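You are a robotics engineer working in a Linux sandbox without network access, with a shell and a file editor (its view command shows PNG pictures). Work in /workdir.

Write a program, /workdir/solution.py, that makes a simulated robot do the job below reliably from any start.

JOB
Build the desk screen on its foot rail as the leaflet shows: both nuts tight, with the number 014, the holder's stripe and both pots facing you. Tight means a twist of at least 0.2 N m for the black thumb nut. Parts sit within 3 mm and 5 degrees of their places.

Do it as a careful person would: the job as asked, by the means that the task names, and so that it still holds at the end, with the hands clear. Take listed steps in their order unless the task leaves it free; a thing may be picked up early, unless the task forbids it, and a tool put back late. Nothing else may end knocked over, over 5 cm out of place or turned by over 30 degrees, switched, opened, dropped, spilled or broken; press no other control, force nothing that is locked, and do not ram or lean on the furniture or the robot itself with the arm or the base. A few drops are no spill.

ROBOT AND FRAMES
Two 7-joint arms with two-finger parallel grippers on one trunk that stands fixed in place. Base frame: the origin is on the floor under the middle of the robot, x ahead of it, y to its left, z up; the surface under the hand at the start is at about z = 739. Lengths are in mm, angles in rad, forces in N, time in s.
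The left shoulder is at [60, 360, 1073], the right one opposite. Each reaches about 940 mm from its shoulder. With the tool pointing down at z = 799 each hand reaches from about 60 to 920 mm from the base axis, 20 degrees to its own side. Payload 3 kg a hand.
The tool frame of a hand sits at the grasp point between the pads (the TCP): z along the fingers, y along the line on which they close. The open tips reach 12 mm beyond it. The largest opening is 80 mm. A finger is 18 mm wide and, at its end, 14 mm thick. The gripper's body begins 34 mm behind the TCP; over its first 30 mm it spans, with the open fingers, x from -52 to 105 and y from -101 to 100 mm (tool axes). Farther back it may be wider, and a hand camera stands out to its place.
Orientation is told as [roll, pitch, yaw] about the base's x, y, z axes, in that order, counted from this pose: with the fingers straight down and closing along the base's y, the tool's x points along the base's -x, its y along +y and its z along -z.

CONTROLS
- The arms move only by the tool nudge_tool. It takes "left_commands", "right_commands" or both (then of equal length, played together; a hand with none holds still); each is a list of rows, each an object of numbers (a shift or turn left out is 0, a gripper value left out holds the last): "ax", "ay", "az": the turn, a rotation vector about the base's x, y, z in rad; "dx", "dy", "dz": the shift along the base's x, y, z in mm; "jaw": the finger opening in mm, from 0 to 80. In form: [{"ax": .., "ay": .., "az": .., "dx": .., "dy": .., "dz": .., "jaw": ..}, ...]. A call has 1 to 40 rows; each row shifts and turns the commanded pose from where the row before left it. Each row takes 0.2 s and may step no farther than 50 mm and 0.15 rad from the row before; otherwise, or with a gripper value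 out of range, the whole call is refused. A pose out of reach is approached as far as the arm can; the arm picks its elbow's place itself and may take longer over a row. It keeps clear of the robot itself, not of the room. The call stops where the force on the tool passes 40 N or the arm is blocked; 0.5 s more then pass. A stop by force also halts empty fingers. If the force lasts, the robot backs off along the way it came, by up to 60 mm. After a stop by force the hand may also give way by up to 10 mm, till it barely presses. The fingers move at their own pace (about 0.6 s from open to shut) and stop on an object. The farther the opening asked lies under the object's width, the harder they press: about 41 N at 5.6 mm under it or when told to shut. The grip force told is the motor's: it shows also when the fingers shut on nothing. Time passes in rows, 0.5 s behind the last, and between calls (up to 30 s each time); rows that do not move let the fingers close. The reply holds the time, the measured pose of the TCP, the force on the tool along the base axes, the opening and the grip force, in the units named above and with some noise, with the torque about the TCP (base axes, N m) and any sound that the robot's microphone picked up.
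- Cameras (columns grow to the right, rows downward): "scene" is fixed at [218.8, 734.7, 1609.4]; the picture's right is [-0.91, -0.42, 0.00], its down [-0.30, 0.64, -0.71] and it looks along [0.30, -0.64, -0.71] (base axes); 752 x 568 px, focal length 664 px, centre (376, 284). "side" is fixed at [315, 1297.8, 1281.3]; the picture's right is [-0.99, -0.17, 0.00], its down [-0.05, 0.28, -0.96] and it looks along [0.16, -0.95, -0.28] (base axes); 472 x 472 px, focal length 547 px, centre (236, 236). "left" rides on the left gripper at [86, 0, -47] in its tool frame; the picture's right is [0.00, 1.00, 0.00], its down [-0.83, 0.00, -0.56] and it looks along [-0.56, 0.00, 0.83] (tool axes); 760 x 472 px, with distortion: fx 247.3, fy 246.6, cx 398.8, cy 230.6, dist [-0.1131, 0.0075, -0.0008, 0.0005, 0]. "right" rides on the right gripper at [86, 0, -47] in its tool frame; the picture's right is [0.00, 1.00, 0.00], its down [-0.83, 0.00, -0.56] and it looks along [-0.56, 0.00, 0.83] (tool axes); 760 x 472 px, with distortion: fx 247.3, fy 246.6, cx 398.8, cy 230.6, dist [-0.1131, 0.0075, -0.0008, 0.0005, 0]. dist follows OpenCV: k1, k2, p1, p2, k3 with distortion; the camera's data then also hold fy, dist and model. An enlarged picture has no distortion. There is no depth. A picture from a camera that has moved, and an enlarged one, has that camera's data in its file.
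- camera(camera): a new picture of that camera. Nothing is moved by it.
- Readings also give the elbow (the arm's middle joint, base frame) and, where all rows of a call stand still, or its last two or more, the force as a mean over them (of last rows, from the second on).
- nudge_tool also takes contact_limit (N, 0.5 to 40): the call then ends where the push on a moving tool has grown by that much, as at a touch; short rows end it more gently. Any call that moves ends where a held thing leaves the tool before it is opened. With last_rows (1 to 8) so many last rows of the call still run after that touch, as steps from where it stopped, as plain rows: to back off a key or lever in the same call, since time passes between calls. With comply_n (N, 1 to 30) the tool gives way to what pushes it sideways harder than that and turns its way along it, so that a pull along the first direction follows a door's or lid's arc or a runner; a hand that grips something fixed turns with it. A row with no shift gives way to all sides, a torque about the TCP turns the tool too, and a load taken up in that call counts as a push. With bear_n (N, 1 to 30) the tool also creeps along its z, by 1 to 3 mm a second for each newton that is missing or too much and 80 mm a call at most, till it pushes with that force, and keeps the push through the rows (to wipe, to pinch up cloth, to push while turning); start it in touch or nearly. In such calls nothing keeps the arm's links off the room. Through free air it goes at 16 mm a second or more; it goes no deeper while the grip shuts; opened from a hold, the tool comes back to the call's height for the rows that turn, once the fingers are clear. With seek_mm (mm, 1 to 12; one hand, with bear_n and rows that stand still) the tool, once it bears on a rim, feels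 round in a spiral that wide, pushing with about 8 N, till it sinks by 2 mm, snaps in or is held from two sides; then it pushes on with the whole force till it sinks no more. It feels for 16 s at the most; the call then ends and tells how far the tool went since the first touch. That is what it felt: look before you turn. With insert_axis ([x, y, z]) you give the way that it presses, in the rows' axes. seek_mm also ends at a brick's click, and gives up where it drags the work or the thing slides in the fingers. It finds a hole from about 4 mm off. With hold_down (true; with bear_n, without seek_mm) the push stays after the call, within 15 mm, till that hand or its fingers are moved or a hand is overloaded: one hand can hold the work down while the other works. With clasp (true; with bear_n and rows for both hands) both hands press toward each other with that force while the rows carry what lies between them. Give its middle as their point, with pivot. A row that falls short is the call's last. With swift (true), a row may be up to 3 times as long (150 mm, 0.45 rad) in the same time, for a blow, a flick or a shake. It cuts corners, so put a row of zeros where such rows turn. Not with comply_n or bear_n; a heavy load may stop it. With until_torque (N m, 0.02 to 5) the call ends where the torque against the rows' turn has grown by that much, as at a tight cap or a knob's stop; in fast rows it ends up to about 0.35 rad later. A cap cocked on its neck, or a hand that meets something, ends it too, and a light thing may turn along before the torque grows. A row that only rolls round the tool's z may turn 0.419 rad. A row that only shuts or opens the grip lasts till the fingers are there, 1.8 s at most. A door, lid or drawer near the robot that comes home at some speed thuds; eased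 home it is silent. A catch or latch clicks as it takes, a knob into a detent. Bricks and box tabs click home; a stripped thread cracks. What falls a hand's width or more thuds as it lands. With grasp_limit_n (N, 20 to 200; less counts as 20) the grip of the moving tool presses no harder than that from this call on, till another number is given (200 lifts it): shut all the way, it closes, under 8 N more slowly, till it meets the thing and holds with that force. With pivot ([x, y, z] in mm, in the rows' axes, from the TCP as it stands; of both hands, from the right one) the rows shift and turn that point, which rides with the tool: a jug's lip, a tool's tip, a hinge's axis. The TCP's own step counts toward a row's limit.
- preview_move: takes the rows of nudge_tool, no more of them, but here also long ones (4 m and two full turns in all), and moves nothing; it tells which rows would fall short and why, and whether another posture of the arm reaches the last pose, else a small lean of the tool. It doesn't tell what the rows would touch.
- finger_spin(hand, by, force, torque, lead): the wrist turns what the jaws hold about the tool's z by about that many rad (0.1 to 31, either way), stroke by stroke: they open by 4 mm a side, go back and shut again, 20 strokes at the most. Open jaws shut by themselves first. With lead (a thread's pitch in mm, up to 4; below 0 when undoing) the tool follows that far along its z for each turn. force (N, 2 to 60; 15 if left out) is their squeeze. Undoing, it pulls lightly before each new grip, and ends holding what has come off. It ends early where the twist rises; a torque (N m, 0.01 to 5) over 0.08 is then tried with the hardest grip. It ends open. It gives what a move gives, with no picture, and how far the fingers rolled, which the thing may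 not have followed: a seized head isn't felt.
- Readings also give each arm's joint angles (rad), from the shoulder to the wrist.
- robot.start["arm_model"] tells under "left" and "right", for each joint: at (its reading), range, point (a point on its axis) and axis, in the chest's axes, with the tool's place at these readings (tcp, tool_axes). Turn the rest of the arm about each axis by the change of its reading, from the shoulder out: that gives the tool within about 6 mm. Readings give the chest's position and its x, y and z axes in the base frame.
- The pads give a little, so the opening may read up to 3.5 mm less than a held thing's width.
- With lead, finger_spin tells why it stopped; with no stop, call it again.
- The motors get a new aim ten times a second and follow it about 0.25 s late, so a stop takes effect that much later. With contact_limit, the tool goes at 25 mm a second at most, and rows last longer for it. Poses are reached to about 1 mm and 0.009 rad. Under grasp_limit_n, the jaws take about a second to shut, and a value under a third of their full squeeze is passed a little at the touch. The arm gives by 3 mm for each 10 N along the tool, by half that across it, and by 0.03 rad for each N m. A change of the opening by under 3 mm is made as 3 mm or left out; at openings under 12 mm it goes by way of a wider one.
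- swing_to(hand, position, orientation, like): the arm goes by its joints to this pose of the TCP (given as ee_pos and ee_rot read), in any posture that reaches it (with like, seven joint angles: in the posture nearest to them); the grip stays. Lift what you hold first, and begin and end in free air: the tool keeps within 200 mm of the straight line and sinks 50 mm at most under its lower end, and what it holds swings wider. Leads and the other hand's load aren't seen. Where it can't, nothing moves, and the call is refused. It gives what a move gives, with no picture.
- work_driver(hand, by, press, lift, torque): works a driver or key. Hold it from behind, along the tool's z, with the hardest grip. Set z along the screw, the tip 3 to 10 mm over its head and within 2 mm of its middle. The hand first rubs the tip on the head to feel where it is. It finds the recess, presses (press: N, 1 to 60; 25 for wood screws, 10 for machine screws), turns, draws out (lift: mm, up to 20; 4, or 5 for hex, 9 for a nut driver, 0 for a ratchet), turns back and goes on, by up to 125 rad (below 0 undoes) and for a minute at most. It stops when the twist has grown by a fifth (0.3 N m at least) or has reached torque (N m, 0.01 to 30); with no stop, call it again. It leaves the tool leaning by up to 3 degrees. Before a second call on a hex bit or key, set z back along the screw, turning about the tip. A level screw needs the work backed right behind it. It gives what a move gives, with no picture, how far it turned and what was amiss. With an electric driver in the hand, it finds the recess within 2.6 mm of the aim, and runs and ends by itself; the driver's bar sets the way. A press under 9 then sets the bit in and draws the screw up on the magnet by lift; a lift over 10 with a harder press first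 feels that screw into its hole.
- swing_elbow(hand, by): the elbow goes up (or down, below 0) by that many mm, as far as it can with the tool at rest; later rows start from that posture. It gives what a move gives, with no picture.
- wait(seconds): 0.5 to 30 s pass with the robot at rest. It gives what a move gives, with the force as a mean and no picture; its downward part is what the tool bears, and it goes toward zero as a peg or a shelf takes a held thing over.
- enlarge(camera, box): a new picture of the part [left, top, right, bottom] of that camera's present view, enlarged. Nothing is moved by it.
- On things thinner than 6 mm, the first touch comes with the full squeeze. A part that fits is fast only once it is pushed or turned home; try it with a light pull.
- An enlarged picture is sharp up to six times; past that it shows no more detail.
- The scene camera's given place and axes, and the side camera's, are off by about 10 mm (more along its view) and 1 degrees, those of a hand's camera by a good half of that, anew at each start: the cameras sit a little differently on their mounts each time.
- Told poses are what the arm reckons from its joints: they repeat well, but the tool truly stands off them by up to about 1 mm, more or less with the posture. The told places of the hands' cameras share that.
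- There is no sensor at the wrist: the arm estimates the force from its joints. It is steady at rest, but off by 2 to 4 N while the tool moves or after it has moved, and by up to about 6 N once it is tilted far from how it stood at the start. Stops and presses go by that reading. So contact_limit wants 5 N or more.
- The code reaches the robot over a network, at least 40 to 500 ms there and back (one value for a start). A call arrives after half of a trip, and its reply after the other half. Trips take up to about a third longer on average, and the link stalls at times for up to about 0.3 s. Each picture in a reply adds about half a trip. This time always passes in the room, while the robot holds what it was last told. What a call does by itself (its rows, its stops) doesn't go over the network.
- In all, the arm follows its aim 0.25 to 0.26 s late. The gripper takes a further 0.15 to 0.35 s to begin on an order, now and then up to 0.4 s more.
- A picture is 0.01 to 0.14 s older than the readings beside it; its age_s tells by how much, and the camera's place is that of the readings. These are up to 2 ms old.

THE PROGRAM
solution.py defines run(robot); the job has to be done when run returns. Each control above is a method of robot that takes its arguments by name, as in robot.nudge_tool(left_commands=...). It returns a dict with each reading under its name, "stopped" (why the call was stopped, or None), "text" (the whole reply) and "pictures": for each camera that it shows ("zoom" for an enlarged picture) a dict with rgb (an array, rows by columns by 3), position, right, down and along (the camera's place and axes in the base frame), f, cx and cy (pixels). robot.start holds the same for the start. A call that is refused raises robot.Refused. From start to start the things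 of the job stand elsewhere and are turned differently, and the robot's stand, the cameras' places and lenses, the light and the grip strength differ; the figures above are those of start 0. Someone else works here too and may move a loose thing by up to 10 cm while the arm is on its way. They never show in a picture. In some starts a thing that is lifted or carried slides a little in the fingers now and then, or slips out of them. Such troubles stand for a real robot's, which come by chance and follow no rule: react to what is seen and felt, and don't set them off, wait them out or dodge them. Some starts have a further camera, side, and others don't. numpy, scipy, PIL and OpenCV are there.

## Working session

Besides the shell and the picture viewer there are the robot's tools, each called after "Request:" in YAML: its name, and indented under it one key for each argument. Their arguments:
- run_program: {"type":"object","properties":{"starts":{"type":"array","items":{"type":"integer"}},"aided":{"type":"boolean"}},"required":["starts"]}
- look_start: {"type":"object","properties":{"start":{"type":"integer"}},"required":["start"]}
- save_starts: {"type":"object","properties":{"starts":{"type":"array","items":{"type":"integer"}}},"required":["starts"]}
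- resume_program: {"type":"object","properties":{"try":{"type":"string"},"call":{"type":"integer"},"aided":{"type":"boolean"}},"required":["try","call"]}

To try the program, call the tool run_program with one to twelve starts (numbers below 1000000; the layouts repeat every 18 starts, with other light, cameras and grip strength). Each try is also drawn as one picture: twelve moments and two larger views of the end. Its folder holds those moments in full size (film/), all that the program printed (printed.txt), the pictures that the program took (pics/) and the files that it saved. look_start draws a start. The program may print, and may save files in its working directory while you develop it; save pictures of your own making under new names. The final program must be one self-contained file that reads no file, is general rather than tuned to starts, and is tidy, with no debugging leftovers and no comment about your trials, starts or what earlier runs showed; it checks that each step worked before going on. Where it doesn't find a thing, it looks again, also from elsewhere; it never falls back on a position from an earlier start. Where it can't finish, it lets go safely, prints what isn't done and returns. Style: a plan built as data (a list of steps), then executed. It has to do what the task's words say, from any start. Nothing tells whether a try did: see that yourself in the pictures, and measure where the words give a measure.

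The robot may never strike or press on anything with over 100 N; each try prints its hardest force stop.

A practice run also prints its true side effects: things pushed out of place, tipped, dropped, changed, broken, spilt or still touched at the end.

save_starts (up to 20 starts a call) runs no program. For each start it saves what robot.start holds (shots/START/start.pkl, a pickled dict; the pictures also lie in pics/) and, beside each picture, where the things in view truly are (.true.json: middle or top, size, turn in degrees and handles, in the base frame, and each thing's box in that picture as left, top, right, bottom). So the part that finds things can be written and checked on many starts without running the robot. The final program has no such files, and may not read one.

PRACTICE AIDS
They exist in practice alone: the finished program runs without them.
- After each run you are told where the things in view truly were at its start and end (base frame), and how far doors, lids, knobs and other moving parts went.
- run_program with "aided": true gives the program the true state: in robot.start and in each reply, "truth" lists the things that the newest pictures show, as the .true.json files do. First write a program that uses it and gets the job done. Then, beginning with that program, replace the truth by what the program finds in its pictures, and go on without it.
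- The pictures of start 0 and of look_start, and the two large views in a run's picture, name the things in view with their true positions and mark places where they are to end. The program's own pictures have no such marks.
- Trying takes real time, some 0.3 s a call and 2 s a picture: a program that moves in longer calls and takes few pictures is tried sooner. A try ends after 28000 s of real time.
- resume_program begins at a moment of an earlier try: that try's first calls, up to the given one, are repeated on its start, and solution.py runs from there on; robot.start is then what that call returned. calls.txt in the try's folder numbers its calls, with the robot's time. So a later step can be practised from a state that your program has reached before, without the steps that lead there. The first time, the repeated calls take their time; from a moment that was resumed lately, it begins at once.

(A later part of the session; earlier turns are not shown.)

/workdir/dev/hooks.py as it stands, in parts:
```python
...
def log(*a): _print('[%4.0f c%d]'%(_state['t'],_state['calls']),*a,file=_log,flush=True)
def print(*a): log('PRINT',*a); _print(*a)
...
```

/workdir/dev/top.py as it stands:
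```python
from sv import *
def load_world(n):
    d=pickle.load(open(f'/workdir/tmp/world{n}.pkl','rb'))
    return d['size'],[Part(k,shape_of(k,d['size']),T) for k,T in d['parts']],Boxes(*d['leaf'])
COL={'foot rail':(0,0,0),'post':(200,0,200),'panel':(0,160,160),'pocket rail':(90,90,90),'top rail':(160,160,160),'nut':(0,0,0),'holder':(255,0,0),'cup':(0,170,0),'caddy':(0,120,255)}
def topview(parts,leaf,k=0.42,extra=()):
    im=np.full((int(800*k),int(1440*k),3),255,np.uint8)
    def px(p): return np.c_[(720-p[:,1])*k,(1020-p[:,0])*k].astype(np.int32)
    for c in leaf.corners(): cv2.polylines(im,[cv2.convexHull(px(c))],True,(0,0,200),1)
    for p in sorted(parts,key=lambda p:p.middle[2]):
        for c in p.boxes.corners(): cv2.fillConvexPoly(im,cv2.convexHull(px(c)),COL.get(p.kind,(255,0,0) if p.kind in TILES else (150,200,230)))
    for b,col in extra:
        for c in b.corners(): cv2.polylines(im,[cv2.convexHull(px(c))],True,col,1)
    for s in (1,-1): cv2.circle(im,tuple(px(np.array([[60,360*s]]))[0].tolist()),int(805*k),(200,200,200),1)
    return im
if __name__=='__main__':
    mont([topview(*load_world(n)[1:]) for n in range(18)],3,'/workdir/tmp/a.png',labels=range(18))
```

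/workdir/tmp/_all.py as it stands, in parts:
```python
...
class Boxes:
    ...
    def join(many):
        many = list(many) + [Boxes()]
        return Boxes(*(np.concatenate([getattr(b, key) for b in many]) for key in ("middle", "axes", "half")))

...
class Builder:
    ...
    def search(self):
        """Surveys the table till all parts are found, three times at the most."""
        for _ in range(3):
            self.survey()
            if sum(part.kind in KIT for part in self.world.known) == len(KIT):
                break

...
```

```bash
cd /workdir; grep -h "CARRY" runs/03[02]*/log.txt | grep -E "(top rail|pocket rail|post|panel) from" | sed 's/  */ /g; s/\[ /[/g' | sed 's/.*CARRY [^:]*: //' | awk '{print}' | sed 's/from \[[^]]*\]//' | sed 's/cost.*SEAT/SEAT/; s/cost [0-9.]* /TABLE /' | cut -c1-70 | sed 's/ w[0-9.]*//; s/left \|right //' | sort | uniq -c | sort -k2,3 -k1nr | awk '{print}' | head -120
```

```text
      6 panel  tilt 0>0 at [0. 0. 81.] SEAT
      4 panel  tilt 0>0 at [0. 0. 74.] SEAT
      4 panel  tilt 0>0 at [0. 0. 78.] SEAT
      4 panel  tilt 0>0 at [0. 0. 84.] SEAT
      4 panel  tilt 0>0 at [0. 0. 85.] SEAT
      3 panel  tilt 0>0 at [0. 0. 86.] SEAT
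      2 panel  tilt 0>0 at [-44. 0. 79.] SEAT
      2 panel  tilt 0>0 at [0. 0. 75.] SEAT
      2 panel  tilt 0>0 at [0. 0. 79.] SEAT
      2 panel  tilt 0>0 at [0. 0. 80.] SEAT
      2 panel  tilt 0>0 at [0. 0. 82.] SEAT
      1 panel  tilt 0>0 at [-45. 0. 80.] SEAT
      1 panel  tilt 0>0 at [-97. 0. 86.] SEAT
      1 panel  tilt 0>0 at [0. 0. 76.] SEAT
      1 panel  tilt 0>0 at [0. 0. 83.] SEAT
      1 panel  tilt 0>0 at [45. 0. 80.] SEAT
      1 panel  tilt 0>0 at [45. 0. 81.] SEAT
      1 panel  tilt 1>0 at [0. 0. 76.] SEAT
      1 panel  tilt 1>0 at [0. 0. 81.] SEAT
     11 pocket rail  tilt 0>0 at [0. 0. 22.] SEAT
      5 pocket rail  tilt 0>0 at [0. 0. 23.] SEAT
      2 pocket rail  tilt 0>0 at [0. 0. 21.] SEAT
      2 pocket rail  tilt 0>0 at [73. 0. 23.] SEAT
      1 pocket rail  tilt 0>0 at [-148. 0. 22.] TABLE to [539. -19
      1 pocket rail  tilt 0>0 at [-35. 0. 22.] TABLE to [499. -247.
      1 pocket rail  tilt 0>0 at [0. 0. 21.] TABLE to [728. -383.]
      1 pocket rail  tilt 0>0 at [0. 0. 22.] TABLE to [473. -418.]
      1 pocket rail  tilt 0>0 at [0. 0. 22.] TABLE to [608. 518.] u
      1 pocket rail  tilt 0>0 at [0. 0. 22.] TABLE to [676. 509.] u
      1 pocket rail  tilt 0>0 at [0. 0. 22.] TABLE to [688. -469.]
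      1 pocket rail  tilt 0>0 at [0. 0. 22.] TABLE to [764. -497.]
      1 pocket rail  tilt 0>0 at [0. 0. 22.] TABLE to [789. -344.]
      1 pocket rail  tilt 0>0 at [0. 0. 22.] TABLE to [796. -444.]
      1 pocket rail  tilt 0>0 at [0. 0. 23.] TABLE to [604. -414.]
      1 pocket rail  tilt 0>0 at [0. 0. 23.] TABLE to [651. -414.]
      1 pocket rail  tilt 0>0 at [0. 0. 23.] TABLE to [715. -391.]
      1 pocket rail  tilt 0>0 at [0. 0. 23.] TABLE to [770. -394.]
      1 pocket rail  tilt 0>0 at [0. 0. 23.] TABLE to [778. -428.]
      1 pocket rail  tilt 0>0 at [0. 0. 23.] TABLE to [783. -510.]
      1 pocket rail  tilt 1>0 at [0. 0. 21.] SEAT
      1 pocket rail  tilt 22>22 at [1. 0. 22.] SEAT
      1 pocket rail  tilt 22>23 at [1. 0. 20.] SEAT
      6 post  tilt 0>0 at [0. 0. 233.] SEAT
      3 post  tilt 0>0 at [0. 0. 214.] SEAT
      2 post  tilt 0>0 at [0. 0. 201.] SEAT
      2 post  tilt 0>0 at [0. 0. 202.] SEAT
      2 post  tilt 0>0 at [0. 0. 207.] SEAT
      2 post  tilt 0>0 at [0. 0. 217.] SEAT
      2 post  tilt 0>0 at [0. 0. 218.] SEAT
      2 post  tilt 0>0 at [0. 0. 220.] SEAT
      2 post  tilt 0>0 at [0. 0. 221.] SEAT
      2 post  tilt 0>0 at [0. 0. 222.] SEAT
      2 post  tilt 0>0 at [0. 0. 236.] SEAT
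      2 post  tilt 22>23 at [1. 0. 212.] SEAT
      2 post  tilt 23>23 at [-1. 0. 218.] SEAT
      2 post  tilt 45>45 at [-4. 0. 182.] SEAT
      1 post  tilt 0>0 at [0. 0. 200.] SEAT
      1 post  tilt 0>0 at [0. 0. 228.] SEAT
      1 post  tilt 0>0 at [0. 0. 232.] SEAT
      1 post  tilt 0>0 at [3. 0. 14.] TABLE to [571. -487.] up [1.
      1 post  tilt 22>23 at [1. 0. 214.] SEAT
      1 post  tilt 23>22 at [1. 0. 232.] SEAT
      1 post  tilt 23>23 at [-1. 0. 220.] SEAT
      1 post  tilt 23>23 at [1. 0. 220.] SEAT
      1 post  tilt 23>67 at [0. 6. 148.] SEAT
      1 post  tilt 23>67 at [0. 7. 181.] SEAT
      1 post  tilt 23>68 at [0. 6. 148.] SEAT
      1 post  tilt 45>45 at [2. 0. 224.] SEAT
      1 post  tilt 59>23 at [1. 0. 233.] SEAT
      1 post  tilt 60>23 at [1. 0. 233.] SEAT
      6 top rail  tilt 0>0 at [0. 0. 15.] SEAT
      4 top rail  tilt 0>0 at [48. 0. 15.] SEAT
      3 top rail  tilt 2>0 at [0. 0. 15.] SEAT
      2 top rail  tilt 0>0 at [-88. 0. 15.] SEAT
      1 top rail  tilt 0>0 at [-45. 0. 15.] SEAT
      1 top rail  tilt 0>0 at [169. 0. 15.] SEAT
      1 top rail  tilt 0>0 at [172. 0. 15.] SEAT
      1 top rail  tilt 0>0 at [45. 0. 15.] SEAT
      1 top rail  tilt 0>0 at [91. 0. 15.] SEAT
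      1 top rail  tilt 0>0 at [97. 0. 15.] SEAT
      1 top rail  tilt 1>0 at [-48. 0. 15.] SEAT
      1 top rail  tilt 1>0 at [43. 0. 15.] SEAT
      1 top rail  tilt 22>23 at [-1. 0. 17.] TABLE to [394. 112.] u
      1 top rail  tilt 22>23 at [-1. 0. 17.] TABLE to [399. 93.] up
      1 top rail  tilt 3>0 at [92. 0. 15.] SEAT
```

```bash
cd /workdir; cat > dev/piv.py <<'E'
import re,glob,sys,collections
rows=collections.defaultdict(list)
for f in sorted(glob.glob('/workdir/runs/0[123]*/log.txt')):
    cur=None
    for l in open(f):
        m=re.search(r'CARRY [^:]*: (top rail|pocket rail|post|panel|holder) from .* tilt (\d+)>(\d+) at \[([^\]]*)\].*SEAT',l)
        if 'CARRY' in l: cur=None
        if m: cur=(m.group(1),[float(v) for v in m.group(4).split()],m.group(2),m.group(3))
        m=re.search(r'sight off +([\d.]+)',l)
        if m and cur:
            k,p,a,b=cur; cur=None
            lev=abs(p[0]) if k!='post' else 0
            key=(k,int(round(lev/45.)*45)) if k!='holder' else (k,int(round(lev/25.)*25))
            rows[key].append((float(m.group(1)),f.split('/')[3].replace('start','')))
for k in sorted(rows):
    v=rows[k]
    print(k,len(v),' '.join(f'{o:.0f}({n})' for o,n in v if o>6))
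E
python3 dev/piv.py; cat dev/src/25_parts.py | sed -n 1,60p
```

```text
('holder', 0) 35 
('holder', 25) 4 
('holder', 50) 8 10(032_66)
('panel', 0) 95 12(029_42) 10(030_38)
('panel', 45) 16 
('panel', 90) 1 
('pocket rail', 0) 50 
('pocket rail', 90) 4 
('post', 0) 118 17(028_22) 19(032_50)
('top rail', 0) 34 14(024_0) 17(024_0)
('top rail', 45) 14 20(029_42) 16(030_39) 26(032_57)
('top rail', 90) 6 14(032_50) 70(032_57)
('top rail', 180) 3 14(031_55) 208(032_57)
# ---------------------------------------------------------------- the parts, in mm at the usual size
# A part's x runs along the screen to the robot's right, its y away from the robot, its z up from its underside.

RAIL_TOP, SPIGOT_X, SPIGOT_TOP = 15.6, 205.5, 56.0
POST_TOP, STUD_TOP, PANEL_TOP, POCKET_RAIL_TOP, TOP_RAIL_TOP = 222.3, 248.0, 95.2, 30.0, 14.0
POCKET_X, POCKET_TOP, PEG_X, PEG_LENGTH, HOLDER_TOP, SLOT_FLOOR = 100.2, 22.1, 40.0, 11.0, 16.0, 3.5
TILES = {"tile 0": (-40.1, 17.8), "tile 1": (-1.1, 12.8), "tile 4": (40.0, 19.8)}  # the slot's x, half the width
POTS = {"caddy": (-POCKET_X, 38.0, ORANGE), "cup": (POCKET_X, 75.0, GREEN)}
HOOK = 24.0  # how far a pot's hook reaches down from its rim
FIGURES = {"tile 0": [(-8.2, 23, -8.2, 41), (8.2, 23, 8.2, 41), (-3.5, 18.1, 3.5, 18.1), (-3.5, 45.8, 3.5, 45.8)],
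           "tile 1": [(2.2, 15.5, 2.2, 44), (-7, 39.8, 0, 45.3)],
           "tile 4": [(5.7, 15.6, 5.7, 42), (-9, 24.7, 14, 24.7), (-9.5, 27.8, 3, 43)]}  # strokes: x, z to x, z
MARKED = ("holder", *TILES)  # only a mark tells their front from their back
SIDES = (-1, 1)
STANDS = ("post board", "tile stand", "holder rest")
LONG = ("panel", "top rail", "pocket rail", "post")
FACES = (Z, Y, -Y, -Z, X, -X)
ON_PEGS = unit([(0, k * PEG_LENGTH, 8.9) for k in SIDES])  # what is up when the holder leans on its pegs and an edge
RESTS = {"post": (Z, X, Y), "panel": (Z, Y), "pocket rail": (Z, -Z, -Y, Y), "top rail": (Z, Y), "nut": (Z, -Z, Y),
         "holder": (*FACES, *ON_PEGS), "cup": (Z, -Z, X, -X, Y, unit((0, -51, 8))), "caddy": (*FACES, unit((0, -14, 8))),
         "post board": (Z,), "tile stand": (Z,), "holder rest": (Z, Y)}  # what can be up, if not any of the faces


def ring(x, z, radius):
    angles = np.linspace(0, 2 * np.pi, 12, endpoint=False)
    return np.c_[x + radius * np.cos(angles), radius * np.sin(angles), np.full(12, z)]


def shape_of(kind, size):
    """The shape of a kind of part, for a kit of that relative size."""
    def pot(top, colour):
        return dict(blocks=[((-28, -21.8, 0), (28, 21.8, top), (1, 1, 4.7), colour),
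                            ((-10, 21.8, top - 4), (10, 30, top), 0, colour),
                            ((-9.7, 26.8, top - HOOK), (9.7, 29.8, top - 4), 0.6, colour)],
                    cuts=[((-25.3, -19.3, 3), (25.3, 19.3, top))])

    def stroke(x0, z0, x1, z1):
        a, b = np.array([(x0, -3 / size, z0), (x1, -3 / size, z1)])
        side = 1.9 * unit(np.cross(b - a, Y))
        return np.array([a - side, b - side, b + side, a + side]), -Y, GREY

    stripe = np.array([(-55.3, -11.9, 4.2), (55.3, -11.9, 4.2), (55.3, -11.9, 9.7), (-55.3, -11.9, 9.7)])
    plans = {
        "foot rail": dict(blocks=[((-223.6, -16.1, 0), (223.6, 16.1, RAIL_TOP), 1.6, GREY)]
                          + [((k * SPIGOT_X - 5.85, -5.85, RAIL_TOP), (k * SPIGOT_X + 5.85, 5.85, SPIGOT_TOP), 1.5, BLACK)
                             for k in SIDES]
                          + [((k * 223.6, -11.9, 0), (k * 245.5, 11.9, 2.5), 0, GREY) for k in SIDES]),
        "post": dict(blocks=[((-16, -12, 0), (16, 12, POST_TOP), 1, GREY)],
                     cuts=[((k * 9.1, -6.4, 0), (k * 16, 6.4, POST_TOP)) for k in SIDES],
                     rods=[(0, 0, POST_TOP, STUD_TOP, 2.8, GREY)], perch=12),
        "stud": dict(rods=[(0, 0, POST_TOP + TOP_RAIL_TOP, STUD_TOP, 2.8, GREY)]),
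        "panel": dict(blocks=[((-195.6, -6.05, 0), (195.6, 6.05, PANEL_TOP), 1, WOOD)], perch=8),
        "pocket rail": dict(blocks=[((-195.6, -6, 0), (195.6, 6, POCKET_RAIL_TOP), 1.1, GREY)]
                            + [((k * POCKET_X - 13.4, -17.1, 1), (k * POCKET_X + 13.4, -6, POCKET_TOP), 0.5, BLACK)
                               for k in SIDES],
                            cuts=[((k * POCKET_X - 10.4, -14, 4), (k * POCKET_X + 10.4, -9, POCKET_TOP)) for k in SIDES]),
        "top rail": dict(blocks=[((-223.5, -13.1, 0), (223.5, 13.1, TOP_RAIL_TOP), 0, GREY)],
                         marks=[(ring(k * x, TOP_RAIL_TOP, r), Z, BLACK) for k in SIDES
                                for x, r in ((SPIGOT_X, 3.9), (PEG_X, 4.3))]),
        "nut": dict(rods=[(0, 0, 3.5, 16, 13.5, BLACK), (0, 0, 0, 3.5, 7, BLACK)], marks=[(ring(0, 16, 3.35), Z, BLACK)]),
```

```bash
cd /workdir/dev; cat fake.py; cat all.sh; cat build.sh; cat ed.py
```

```text
"""Kinematic stand-in for the robot, to test the planner offline."""
from top import *
from det import NAMES
def true_world(n):
    size,parts,L=load_world(n); tr=truth(n); table=parts[0].pose[2,3]
    out=[parts[0]]
    for kind in KIT+STANDS:
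        if any(p.kind==kind for p in out): continue
        for t in [t for t in tr if t['name']==NAMES.get(kind,kind)]:
            sh=shape_of(kind,size); near=min([p for p in parts if p.kind==kind],key=lambda p:np.linalg.norm(p.middle-t['centre']))
            if t['tilt']<1:
                T=pose(t['centre'],turn(np.radians(t['yaw'])*Z))@pose(-sh.hull.middle[0]); S=on_table(sh,T,table,2.5); T=T if S is None else S
            else:
                T=near.pose
                if kind=='holder' and t['tilt']<45 and np.cos(np.radians(t['yaw'])-np.arctan2(T[1,0],T[0,0]))<0: T=T@pose(R=turn(np.pi*Z))
            out.append(Part(kind,sh,T))
    out[0].fixed=True
    return size,table,out,L
class Robot:
    class Refused(Exception): pass
    def __init__(s,n):
        s.start=pickle.load(open(f'/workdir/shots/{n}/start.pkl','rb')); s.state={k:v for k,v in s.start.items()}; s.t=0; s.swings=0
    def set(s,h,T,q):
        s.state[h+'_ee_pos']=T[:3,3]; s.state[h+'_ee_rot']=Rotation.from_matrix(T[:3,:3]@DOWN.T).as_euler('xyz'); s.state[h+'_joint angles']=q
    def nudge_tool(s,left_commands=None,right_commands=None,**kw):
        s.state['stopped']='twist' if 'until_torque' in kw else None
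        for h,rows in zip(s.b.hands,(left_commands,right_commands)):
            if not rows: continue
            s.t+=0.7+0.2*len(rows); T=h.aim.copy(); q=h.joints
            for r in rows[:3] if 'until_torque' in kw else rows:
                T=pose(T[:3,3]+[r['dx'],r['dy'],r['dz']],turn([r['ax'],r['ay'],r['az']])@T[:3,:3])
                assert np.linalg.norm([r['dx'],r['dy'],r['dz']])<=50 and np.linalg.norm([r['ax'],r['ay'],r['az']])<=.15
                (q,),(room,)=h.chain.solve(T[None],q[None],6)
                if 'jaw' in r: s.state[h.name+'_gripper_width']=r['jaw'] or s.width
                if room<-0.5: T=h.chain.forward(q[None])[0][0]; print('   short',h.name,q); break
            s.set(h.name,T,q)
        return s.state
    def swing_to(s,hand,position,orientation,like):
        h=s.b.hands[hand=='right']; T=pose(position,Rotation.from_euler('xyz',orientation).as_matrix()@DOWN); s.swings+=1; s.t+=3
        s.set(hand,T,h.chain.solve(T[None],np.array([like]),10)[0][0]); return s.state
    def finger_spin(s,**k): s.state['stopped']='twist'; return s.state
class Fake(Builder):
    def survey(s): 
        if not s.surveys: move_together({h:h.parking for h in s.hands})
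        s.surveys+=1
    def inspect(s,part,step=None):
        hand=min(s.hands,key=lambda hand: np.linalg.norm(hand.chain.shoulder-part.middle)+.3*np.linalg.norm(hand.pose[:3,3]-part.middle)); s.park(s.other(hand))
        if part.kind=='nut' and abs(part.pose[2,2])<.95: part.pose=pose(part.pose[:3,3],frame(part.pose[:3,2],Z))
        s.watch(hand,Subject([part],part.middle,np.inf,s.world.screens(part)))
    def watch(s,hand,subject,count=2):
        v=Builder.watch(s,hand,subject,count); T=subject.pieces[0][0].pose
        sd=np.sqrt(np.trace(np.linalg.inv(sum(subject.insight(x.camera) for x in v)),axis1=1,axis2=2)) if v else np.array([99])
        if len(v)<count or VERBOSE: print('   views',subject.pieces[0][0].kind,len(subject.pieces),hand.name[0],sd,*[((x.eye-subject.points.mean(0))@T[:3,:3]).round() for x in v])
        return v
    def screw(s,*a): pass
    def take(s,hand,part,n): s.robot.width=s.planner.grips(part).widths[n]; Builder.take(s,hand,part,n)
    def drag(s,part): 
        print('  DRAG',part.kind); s.drags=getattr(s,'drags',0)+1; assert s.drags<4; Builder.drag(s,part)
    def carry_out(s,c,step):
        g=s.planner.grips(c.part); a,b=c.part.pose@g.tools[c.grip],c.goal@g.tools[c.grip]; s.robot.width=g.widths[c.grip]
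        tilt=lambda T:np.degrees(np.arccos(np.clip(-T[2,2],-1,1)))
        if c.cost>(8 if c.seats else 13) or VERBOSE: print('  %-11s %-11s %s w%.0f tilt %.0f>%.0f at %s cost %.1f %s'%(step.name,c.part.kind,c.hand.name[0],g.widths[c.grip],tilt(a),tilt(b),g.tools[c.grip][:3,3].round(),c.cost,'SEAT' if c.seats else 'HANDOVER at %s to %s'%(apply(c.goal,c.part.shape.middle).round(),g.tools[c.next_grip][:3,3].round()) if c.next_grip is not None else 'to %s up %s'%(c.goal[:2,3].round(),c.goal[2,:3].round())),flush=True)
        if not c.seats: s.extra.append((c.part.shape.boxes.at(c.goal),(0,0,255)))
        Builder.carry_out(s,c,step)
VERBOSE=False
import lib
class V: 
    def __init__(s,h): s.camera=h.pose@h.mount; s.eye=s.camera[:3,3]; s.screens=Boxes(); s.tool=h.pose
    def shift(s,step): pass
Hand.look=lambda s,*a:V(s)
lib.search_pose=lambda shape,T,*a:Fit(T,1,1000)
lib.fit_pose=lambda shape,T,*a:Fit(T,1,1000)
def make(n):
    r=Robot(n); b=r.b=Fake(r); b.robot=r; w=b.world; w.size,w.table,w.parts,w.leaflets=true_world(n); w.foot=w.parts[0]; b.extra=[]
    f=f'/workdir/tmp/bare{n}.npy'
    if not os.path.exists(f):
        S=Survey(survey(n),w.table); S.cover(w.leaflets)
        for p in w.parts: S.cover(p.boxes,p.shape.faces[:,6])
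        np.save(f,S.bare_table(Boxes.join(p.boxes for p in w.loose if p.kind!='panel')))
    w.bare=np.load(f); b.survey(); return b
def go(n):
    t=time.time(); b=make(n); print('LAYOUT',n); first=[Part(p.kind,p.shape,p.pose) for p in b.world.parts]
    for step in PLAN:
        if not b.perform(step): print('  FAILED',step.name); break
    print('  cpu %.0f sim %.0f swings %d'%(time.time()-t,b.robot.t,b.robot.swings))
    cv2.imwrite(f'/workdir/tmp/plan{n}.png',topview(first,b.world.leaflets,extra=b.extra))
if __name__=='__main__':
    VERBOSE=len(sys.argv)==2
    for n in map(int,sys.argv[1:]): go(n)
#!/bin/bash
# all.sh script : runs script on layouts 0..17 on two cores
set -f; cd /workdir/dev; export OMP_NUM_THREADS=1 OPENBLAS_NUM_THREADS=1
python3 $1 ${2:-0 1 2 3 4 5 6 7 8} > ../tmp/d0.txt 2>&1 & python3 $1 ${3:-9 10 11 12 13 14 15 16 17} > ../tmp/d1.txt 2>&1; wait; cat ../tmp/d0.txt ../tmp/d1.txt
#!/bin/bash
# build.sh [extra files appended]
cd /workdir/dev; python3 - "$@" <<'P'
import glob,sys
parts=[open(f).read().strip('\n') for f in sorted(glob.glob('src/*.py'))+sys.argv[1:]]
open('/workdir/solution.py','w').write('\n\n\n'.join(parts)+'\n')
P
python3 -c "import ast;ast.parse(open('/workdir/solution.py').read())"; wc -l /workdir/solution.py
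def sub(f,a,b,n=1):
    import glob
    f=f if '/' in f or f.endswith('.py') else glob.glob(f'/workdir/dev/src/{f}*')[0]
    s=open(f).read(); assert s.count(a)>=1,(f,a); assert n!=1 or s.count(a)==1,('many',f,a); open(f,'w').write(s.replace(a,b))
def span(f,a,z,b):
    """replace from the start of a up to the start of z (z None: end)"""
    import glob
    f=f if '/' in f or f.endswith('.py') else glob.glob(f'/workdir/dev/src/{f}*')[0]
    s=open(f).read(); assert s.count(a)==1,(f,a,s.count(a)); i=s.index(a); j=len(s) if z is None else s.index(z,i+1); open(f,'w').write(s[:i]+b+s[j:])
```

```bash
cd /workdir/dev; cat src/40_arm.py src/50_world.py src/80_run.py
```

```text
# ---------------------------------------------------------------- the arms

def finger_lines(opening):
    """The edges of both fingers that the hand's camera sees."""
    lines = np.array([((8.27, 8.2, 10.03), (8.17, 0, 9.98)), ((8.57, 9.3, 8.63), (8.67, 9.3, -5.62)),
                      ((8.92, 7.9, -5.97), (-8.68, 8.1, -5.73)), ((-8.68, 8.1, -5.73), (-8.78, 0, -5.43)),
                      ((-8.78, 0, -5.43), (-9.05, 0, 0.57)), ((8.77, 14.1, 8.78), (8.92, 14.15, -5.62)),
                      ((9.22, 15, -5.67), (9.57, 24.6, -20.72)), ((8.92, 7.9, -5.97), (9.58, 17.4, -21.72)),
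                      ((9.18, 15.9, -22.42), (9.18, 12.5, -22.47)), ((10.38, 11.7, -22.51), (10.2, 11.35, -28.16)),
                      ((9.97, 25.25, -21.12), (10.01, 25.35, -30.22))]) + opening / 2 * Y
    return Wire(np.concatenate([lines, lines * (1, -1, 1)]))


class Chain:
    """An arm's kinematics, for many postures at once."""

    EASY = np.array([0, -0.1, 0, 2.0, 0, 1.2, -0.8])

    def __init__(self, model, chest, tool):
        self.rest, self.limits = np.array(model["at"]), np.array(model["range"])
        self.points, self.axes, self.tool = np.array(model["point"]) + chest, unit(model["axis"]), tool
        self.skew = np.cross(np.eye(3), self.axes[:, None])
        self.shoulder = self.points[0]

    def forward(self, joints):
        """The tool's poses, and the points and axes of the joints."""
        count = len(joints)
        R, p = np.tile(np.eye(3), (count, 1, 1)), np.zeros((count, 3))
        change = (joints - self.rest)[..., None, None]
        turns = np.eye(3) + np.sin(change) * self.skew + (1 - np.cos(change)) * (self.skew @ self.skew)
        points, axes = np.zeros((2, count, 7, 3))
        for k in range(7):
            points[:, k], axes[:, k] = R @ self.points[k] + p, R @ self.axes[k]
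            R = R @ turns[:, k]
            p = points[:, k] - R @ self.points[k]
        tools = np.tile(np.eye(4), (count, 1, 1))
        tools[:, :3, :3], tools[:, :3, 3] = R, p
        return tools @ self.tool, points, axes

    def solve(self, goals, joints, rounds, easy=None):
        """Postures for the goals, by least motion from the given ones or drawn toward the posture easy.

        Also tells how much room each has (rad) to the joints' limits and to a straight arm; below 0 it fails.
        """
        for remaining in range(rounds, -1, -1):
            tools, points, axes = self.forward(joints)
            error = np.c_[(goals[:, :3, 3] - tools[:, :3, 3]) / 300,
                          rotvec(goals[:, :3, :3] @ tools[:, :3, :3].transpose(0, 2, 1))]
            if remaining:
                J = np.concatenate([np.cross(axes, tools[:, None, :3, 3] - points) / 300, axes], 2).transpose(0, 2, 1)
                pull = np.zeros_like(joints)
                if easy is not None and remaining > 4:
                    tight = joints - np.clip(joints, self.limits[:, 0] + 0.6, self.limits[:, 1] - 0.6)
                    pull = 0.25 * (easy - joints) * (1, 0.3, 1, 0, 0.5, 0, 0) - 0.8 * tight
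                rest = error[..., None] - J @ pull[..., None]
                step = pull + (J.transpose(0, 2, 1) @ np.linalg.solve(J @ J.transpose(0, 2, 1) + 2e-3 * np.eye(6), rest))[..., 0]
                step /= np.maximum(1, np.abs(step).max(1, keepdims=True) / 0.5)
                joints = np.clip(joints + step, *self.limits.T)
        room = np.minimum(joints - self.limits[:, 0], self.limits[:, 1] - joints).min(1)
        room = np.minimum(room, joints[:, 3] - 0.55)
        return joints, np.where(np.linalg.norm(error, axis=1) < 0.012, room, -1.0)

    def reach(self, goals):
        """Easy postures for the goals, and the room in each."""
        wrists = goals[:, :3, 3] - 207 * goals[:, :3, 2] - self.shoulder
        joints, room = np.tile(self.EASY, (len(goals), 1)), np.full(len(goals), -1.0)
        joints[:, 0] = self.axes[0, 2] * np.arctan2(wrists[:, 1], wrists[:, 0])
        near = np.linalg.norm(wrists, axis=1) < 815
        if near.any():
            joints[near], room[near] = self.solve(goals[near], joints[near], 20, joints[near])
        return joints, room

    def link_boxes(self, joints):
        """The wrist, the forearm's bulge, the forearm and the upper arm, for each posture."""
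        tools, points, axes = self.forward(joints)
        flange, wrist, elbow = tools[:, :3, 3] - 207 * tools[:, :3, 2], points[:, 5], points[:, 3]
        inward = axes[:, 4] * np.sign((axes[:, 4] * (elbow - wrist)).sum(1, keepdims=True))
        bulge = wrist + 38 * axes[:, 5]
        first, last = np.stack([flange, bulge, wrist, elbow], 1), np.stack([wrist, bulge + 150 * inward, elbow, points[:, 1]], 1)
        along = unit(last - first)
        side = unit(np.cross(along, np.stack([tools[:, :3, 2], axes[:, 5], axes[:, 3], axes[:, 3]], 1)))
        half = np.zeros(along.shape) + [(50, 65, 70), (55, 48, 95), (55, 75, 75), (65, 75, 75)]
        half[..., 0] += np.linalg.norm(last - first, axis=-1) / 2
        return Boxes((first + last) / 2, np.stack([along, side, np.cross(along, side)], -1), half)


def steps_along(start, path, stride, swing):
    """Poses from start through the path's corners, at most stride (mm) and swing (rad) apart."""
    poses = []
    for a, b in zip([start, *path], path):
        distance, angle = apart(a, b)
        count = max(1, int(np.ceil(max(distance / stride, angle / swing))))
        poses += [between(a, b, (k + 1) / count) for k in range(count)]
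    return poses


class Hand:
    """One arm with its gripper and its camera."""

    def __init__(self, robot, name):
        self.robot, self.name = robot, name
        self.side = 1 if name == "left" else -1
        self.load = self.grip = self.grasp = None  # the part it holds, the grip's number, the tool's pose in the part's frame
        self.read(robot.start)
        self.aim, self.jaw = self.pose, OPEN
        self.entry = self.pose  # where it last was in free air
        self.chain = Chain(robot.start["arm_model"][name], robot.start["chest position"], self.pose)
        self.lens = robot.start["pictures"][name]
        self.told_mount = self.mount = inverse(self.pose) @ self.told_camera(self.lens)
        self.calibrated = False
        self.parking = pose((330, 660 * self.side, 1180), pointing(0.6 * self.side))
        self.parked = self.chain.link_boxes(self.chain.reach(self.parking[None])[0])

    @property
    def gripper(self):
        return hand_boxes(self.width).at(self.pose)

    @property
    def boxes(self):
        return Boxes.join([self.gripper, self.chain.link_boxes(self.joints[None])])

    def read(self, reply):
        def reading(key):
            return np.array(reply[f"{self.name}_{key}"], float)
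        self.pose = pose(reading("ee_pos"), Rotation.from_euler("xyz", reading("ee_rot")).as_matrix() @ DOWN)
        self.joints, self.width = reading("joint angles"), float(reading("gripper_width"))
        self.force, self.torque = reading("ft_force"), reading("torque")
        self.stopped, self.text = reply["stopped"], reply["text"]
        if self.load:
            self.load.pose = self.pose @ inverse(self.grasp)

    def rows(self, poses):
        rows = []
        for a, b in zip([self.aim, *poses], poses):
            step = np.r_[b[:3, 3] - a[:3, 3], rotvec(b[:3, :3] @ a[:3, :3].T)]
            rows.append(dict(zip(("dx", "dy", "dz", "ax", "ay", "az"), step.tolist())))
        return rows

    def play(self, poses, jaw=None, **options):
        """Plays one row for each pose. False if it was stopped."""
        for first in range(0, len(poses), 40):
            rows = self.rows(poses[first:first + 40])
            if jaw is not None:
                rows[0]["jaw"] = self.jaw = float(np.clip(jaw, 0, OPEN))
            self.read(self.robot.nudge_tool(**{f"{self.name}_commands": rows}, **options))
            if not self.arrived(poses[first:first + 40][-1]):
                return False
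        return True

    def arrived(self, goal):
        """Whether the last rows got to their goal. Notes the pose that the next ones start from."""
        distance, angle = apart(self.pose, goal)
        if not self.stopped and (distance > 12 or angle > 0.08):
            self.stopped = "fell short"
        self.aim = self.pose if self.stopped else goal
        return not self.stopped

    def move(self, *path, stride=48.0, swing=0.145, **options):
        return self.play(steps_along(self.aim, path, stride, swing), **options)

    def set_jaw(self, opening, **options):
        return self.play([self.aim], jaw=opening, **options)

    def use(self, control, **arguments):
        """Calls one of the controls that move the arm by themselves."""
        self.read(getattr(self.robot, control)(hand=self.name, **arguments))
        self.aim = self.pose

    def steady_torque(self):
        """The mean torque at rest."""
        return np.mean([self.robot.wait(seconds=1.0)[f"{self.name}_torque"] for _ in range(6)], axis=0)

    def swing(self, goal, joints):
        """Goes by the joints to a goal in free air, in that posture."""
        self.entry = goal
        try:
            self.use("swing_to", position=goal[:3, 3].tolist(), like=joints.tolist(),
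                     orientation=Rotation.from_matrix(goal[:3, :3] @ DOWN).as_euler("xyz").tolist())
        except self.robot.Refused:
            self.move(goal)

    @staticmethod
    def told_camera(picture):
        left, _, right = np.linalg.svd(np.column_stack([picture[key] for key in ("right", "down", "along")]))
        return pose(picture["position"], left @ right)

    def pixels(self, points, tool):
        """Where points show in the camera's whole picture when the tool is there."""
        local = apply(inverse(tool @ self.mount), points)
        flat = local[:, :2] / np.maximum(local[:, 2:], 0.3 * np.linalg.norm(local, axis=1, keepdims=True))
        r2 = (flat ** 2).sum(1, keepdims=True)
        k1, k2 = self.lens["dist"][:2]
        return flat * (1 + k1 * r2 + k2 * r2 ** 2) * self.lens["f"] + (self.lens["cx"], self.lens["cy"])

    def snap(self, box):
        picture = self.robot.enlarge(camera=self.name, box=[int(v) for v in box])["pictures"]["zoom"]
        self.pose = self.told_camera(picture) @ inverse(self.told_mount)
        own = hand_boxes(self.width)[:8].grown(1.0).at(self.pose)
        return View(picture, self.pose @ self.mount, self.pose, own, int(self.name == "right"))

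    def look(self, points, border=20.0):
        """An enlarged view that takes in the points and a border (mm) round them."""
        points = np.concatenate([points + k * border * way for way in (X, Y, Z) for k in SIDES])
        size = np.array(self.lens["rgb"].shape[1::-1])
        pixels = np.clip(self.pixels(points, self.pose), 0, size)
        extent = size * np.clip((np.ptp(pixels, axis=0) / size).max(), 1 / 6, 0.7)
        corner = np.clip((pixels.min(0) + pixels.max(0) - extent) / 2, 0, size - extent)
        return self.snap(np.r_[corner, corner + extent])

    def calibrate(self):
        """Finds how the camera truly sits on the hand, from the open fingers in its view."""
        if self.calibrated:
            return
        fingers = finger_lines(OPEN)
        ends = apply(self.pose, fingers.edges[:, :3])
        views = [self.look(half, 14) for half in np.split(ends, 2)]
        for view in views:
            view.screens, tool = Boxes(), view.tool
        shifts = np.array(list(itertools.product(np.arange(-14, 15, 3.5), np.arange(-14, 15, 3.5), np.arange(-30, 31, 5))))
        shifts = shifts[np.argsort(np.linalg.norm(shifts * (1, 1, 0.5), axis=1))] @ views[0].camera[:3, :3].T
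        best = Fit(tool)
        for batch in np.array_split(shifts, 12):
            fits = [fit_pose(fingers, tool, views, 2.5, (12, 12, 12, 0.001, 0.001, 0.001), start=shifted(tool, shift))
                    for shift in batch]
            fits = [fit_pose(fingers, tool, views, 1.5, (12, 12, 12, 0.02, 0.01, 0.02), start=fit.pose)
                    for fit in sorted(fits, key=lambda fit: -fit.support)[:4]]
            best = max(best, *fits, key=lambda fit: fit.support)
            if best.support > 0.8:
                break
        if best.support > 0.65:
            self.mount, self.calibrated = inverse(best.pose) @ tool @ self.mount, True


def move_together(goals):
    """Moves both hands straight to their goals at once."""
    count = max(len(steps_along(hand.aim, [goal], 48, 0.145)) for hand, goal in goals.items())
    commands = {f"{hand.name}_commands":
                hand.rows([between(hand.aim, goal, min(1, (k + 1) / count)) for k in range(count + 1)])
                for hand, goal in goals.items()}
    reply = next(iter(goals)).robot.nudge_tool(**commands)
    for hand, goal in goals.items():
        hand.read(reply)
        hand.arrived(goal)
# ---------------------------------------------------------------- what is where

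KIT = ("top rail", "pocket rail", "nut", "nut", "cup", "caddy", "panel", "panel", "post", "post", "holder",
       "tile 4", "tile 0", "tile 1")  # in the order in which they are looked for


class World:
    """The table, the foot rail and the parts, as last seen. A part that isn't found has no pose."""

    def __init__(self):
        self.table, self.size, self.foot = 739.0, 1.0, None
        self.parts, self.leaflets, self.bare, self.greys = [], Boxes(), None, None

    @property
    def known(self):
        return [part for part in self.parts if part.pose is not None]

    @property
    def loose(self):
        return [part for part in self.known if part.kind in KIT and not part.fixed]

    def obstacles(self, without=()):
        top = Boxes.spanning([(*AREA[0] - (0, 300), self.table - 80), (*AREA[1] + 300, self.table)])
        return Boxes.join([top, self.leaflets.grown((25, 3, 15))] + [p.boxes for p in self.known if p not in without])

    def screens(self, part):
        """What may hide the part."""
        return Boxes.join(other.opaque for other in self.known if other is not part)

    def take_stock(self, views):
        """Searches a survey's views for all that isn't built in yet."""
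        survey = Survey(views, self.table)
        finder, first = Finder(survey), self.foot is None
        if first and not self._find_foot_rail(finder):
            return
        survey.cover(self.leaflets)
        earlier = [(part.kind, part.pose) for part in self.known if not part.fixed]
        for part in self.known:
            if part.fixed:
                survey.cover(part.boxes, part.shape.faces[:, 6])
            else:
                part.pose = None
        for part in self.parts:
            if part.pose is None:
                fit = finder.find(part, self.known, [T for kind, T in earlier if kind == part.kind])
                part.merit = fit.merit
                if fit.merit > (0.1 if part.kind in TILES else 0.28 if part.kind in STANDS else 0.24 if part.kind in LONG else 0.16):
                    part.pose = fit.pose
                    survey.cover(part.boxes, part.shape.faces[:, 6])
                if first and part.kind in ("pocket rail", "holder"):
                    self._adjust(survey)
        self.greys = survey.greys
        self.bare = survey.bare_table(Boxes.join(part.boxes for part in self.loose if part.kind != "panel"))

    def _find_foot_rail(self, finder):
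        T, self.size, merit = finder.find_foot_rail()
        if merit > 0.25:
            self.parts = [Part(kind, shape_of(kind, self.size)) for kind in ("foot rail", *KIT, *STANDS)]
            self.foot = self.parts[0]
            self.foot.pose, self.foot.fixed, self.table = T, True, T[2, 3]
            self._adjust(finder.survey)
            self.leaflets = finder.find_leaflets()
        return self.foot is not None

    def _adjust(self, survey):
        flat = [part for part in self.known if part.kind in ("foot rail", "top rail", "pocket rail", "nut", "post")
                and on_table(part.shape, part.pose, self.table, 0.5) is not None]
        self.size = adjust(survey.views, flat, self.size)
        self.table = survey.table = self.foot.pose[2, 3]
        for part in self.parts:
            part.shape = shape_of(part.kind, self.size)
def run(robot):
    builder = Builder(robot)
    builder.search()
    for _ in range(3):
        if not all(builder.perform(step) for step in PLAN) or builder.review():
            break
    builder.stand_clear()
    undone = [step.name for step in PLAN if not builder.part_of(step)]
    print("Not done: " + ", ".join(undone) if undone else "The desk screen is built.")
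```

```bash
cd /workdir; head -45 runs/032_start52/log.txt | grep -v "search\|bring True" | sed 's/  */ /g' | cut -c1-330; ls runs/032_start52/*.jpg | head -12
```

```text
[ 26 c27] survey o000 size 0.923 table 739.4 [True, True] tol:55[511 49] pol:52[600 195] nut:61[846 38] nut:58[ 827 -382] cup:48[ 552 -266] cay:39[ 677 -277] pal:58[491 440] pal:66[476 503] pot:58[ 647 -374] pot:38[ 907 -343] hor:62[ 476 -106] ti4:31[399 161] ti0:37[423 106] ti1:32[445 56] pod:45[ 788 -180] tid:63[423 106] hot!2
[ 26 c27] MOVE left post real 168 cpu 33
[ 66 c35] study post merit 0.72 [-0. -0.1 0. 0. -0. -1.1] low 0.0 err(0.5 -0.2 -0.2|0 0) o001
[ 66 c35] CARRY left post: post from [ 646. -374. 842.] right w22.2 tilt 45>45 at [ -4. 0. 182.] cost 8.2 SEAT
[ 77 c39] swing right dt 2.0 err 0.23
[ 79 c40] swing right dt 2.1 err 0.34
[ 87 c46] took w 22.0 F [ 0.7 -1.2 0.1] o002
[ 90 c49] REFUSED swing_to it found no way there; nothing moved
[ 97 c53] REFUSED swing_to it found no way there; nothing moved
[ 114 c65] sight off 0.8 err(-0.0 -0.0 -0.6|-0 0) shifts [-0.5 -0. 0.1] [-0.2 0.9 0. ] [-0.4 -0. 0.1] o003
[ 126 c74] hangs_back -0.0 o004
[ 129 c76] slide_in True [-0.2 -0.1 0.7 -1.4 1. 5.5]
[ 132 c78] MOVE right post real 295 cpu 43
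[ 144 c87] study post merit 0.50 [ 0. -0.1 -0.3 -3.1 0. -0. ] low 0.0 err(1.1 0.4 -0.9|0 -0) o005
[ 144 c87] CARRY right post: post from [ 907. -342. 754.] right w22.2 tilt 0>0 at [ 3. 0. 14.] cost 16.0 to [ 571. -487.] up [1. 0. 0.]
[ 158 c95] took w 22.0 F [-0.1 1. -0.1] o006
[ 171 c102] stop nudge_tool right stopped in row 9 (right hand): the force on the tool changed by as much as was asked; the F [-0.6 -0.1 0.8] M [ 90. 70. 170.] w 22.0 
[ 171 c102] bring False [ 5.2 -0.1 0.2 -0.9 -0.5 0. ] F [-0.6 -0.1 0.8] M [ 90. 70. 170.]
[ 174 c104] MOVE right post real 337 cpu 48
[ 186 c113] study post merit 0.02 [-0. -0.5 0.1 11.5 0. -0. ] low -0.0 ERR(33.1 -42.3 -71.9|0 4) o007
[ 186 c113] PRINT right post: the post isn't where it was
[ 192 c115] swing right dt 2.1 err 0.16
[ 198 c118] stop nudge_tool left None F [0.4 1.7 0.5] M [-210. 100. 60.] w 80.1 heard: thud
[ 219 c139] survey o008 size 0.923 table 739.4 [True, True] tol:57[512 49] pol:51[600 195] nut:61[846 38] nut:58[ 827 -382] cup:48[ 552 -266] cay:41[ 677 -277] pal:60[491 440] pal:63[477 503] pot!11 hor:61[ 476 -106] ti4:34[399 162] ti0:39[423 107] ti1:39[446 56] pod:46[ 788 -180] tid:66[423 107] hot!27
[ 259 c161] survey o009 size 0.923 table 739.4 [True, True] tol:59[512 49] pol:52[600 195] nut:59[846 38] nut:58[ 827 -382] cup:47[ 552 -266] cay:42[ 677 -278] pal:58[491 440] pal:60[477 503] pot!10 hor:61[ 476 -106] ti4:39[399 162] ti0:39[423 107] ti1:40[446 56] pod:44[ 788 -181] tid:63[423 107] hot!22
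[ 300 c183] survey o010 size 0.923 table 739.4 [True, True] tol:57[511 49] pol:53[600 195] nut:59[846 38] nut:57[ 827 -382] cup:48[ 552 -266] cay:42[ 677 -278] pal:60[491 440] pal:62[476 503] pot!9 hor:61[ 476 -106] ti4:36[399 162] ti0:37[423 107] ti1:38[446 56] pod:44[ 788 -181] tid:63[423 106] hot!20
[ 300 c183] MOVE right post real 528 cpu 107
[ 300 c183] PRINT right post: no post is in sight
[ 343 c205] survey o011 size 0.923 table 739.4 [True, True] tol:55[511 49] pol:52[600 195] nut:61[846 38] nut:59[ 827 -382] cup:50[ 552 -266] cay:42[ 677 -278] pal:58[491 440] pal:59[476 503] pot!0 hor:60[ 476 -107] ti4:31[399 161] ti0:36[423 106] ti1:33[445 56] pod:47[ 788 -181] tid:63[423 106] hot!21
[ 386 c227] survey o012 size 0.923 table 739.4 [True, True] tol:58[511 49] pol:53[600 195] nut:59[846 38] nut:58[ 827 -383] cup:49[ 552 -266] cay:45[ 677 -278] pal:62[491 440] pal:61[477 503] pot!0 hor:60[ 476 -107] ti4:37[399 161] ti0:37[423 106] ti1:36[446 56] pod:46[ 788 -181] tid:63[423 106] hot!24
[ 426 c249] survey o013 size 0.923 table 739.4 [True, True] tol:56[511 49] pol:51[600 195] nut:60[846 38] nut:56[ 827 -382] cup:47[ 552 -266] cay:41[ 676 -278] pal:63[491 440] pal:67[477 503] pot!0 hor:60[ 476 -106] ti4:34[399 161] ti0:35[423 106] ti1:35[445 56] pod:44[ 788 -180] tid:64[423 106] hot!20
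[ 426 c249] MOVE right post real 671 cpu 163
[ 426 c249] PRINT right post: no post is in sight
runs/032_start52/o000_survey.jpg
runs/032_start52/o001_studypost.jpg
runs/032_start52/o002_prepost.jpg
runs/032_start52/o003_sightpost.jpg
runs/032_start52/o004_hangpost.jpg
runs/032_start52/o005_studypost.jpg
runs/032_start52/o006_prepost.jpg
runs/032_start52/o007_studypost.jpg
runs/032_start52/o008_survey.jpg
runs/032_start52/o009_survey.jpg
runs/032_start52/o010_survey.jpg
runs/032_start52/o011_survey.jpg
```

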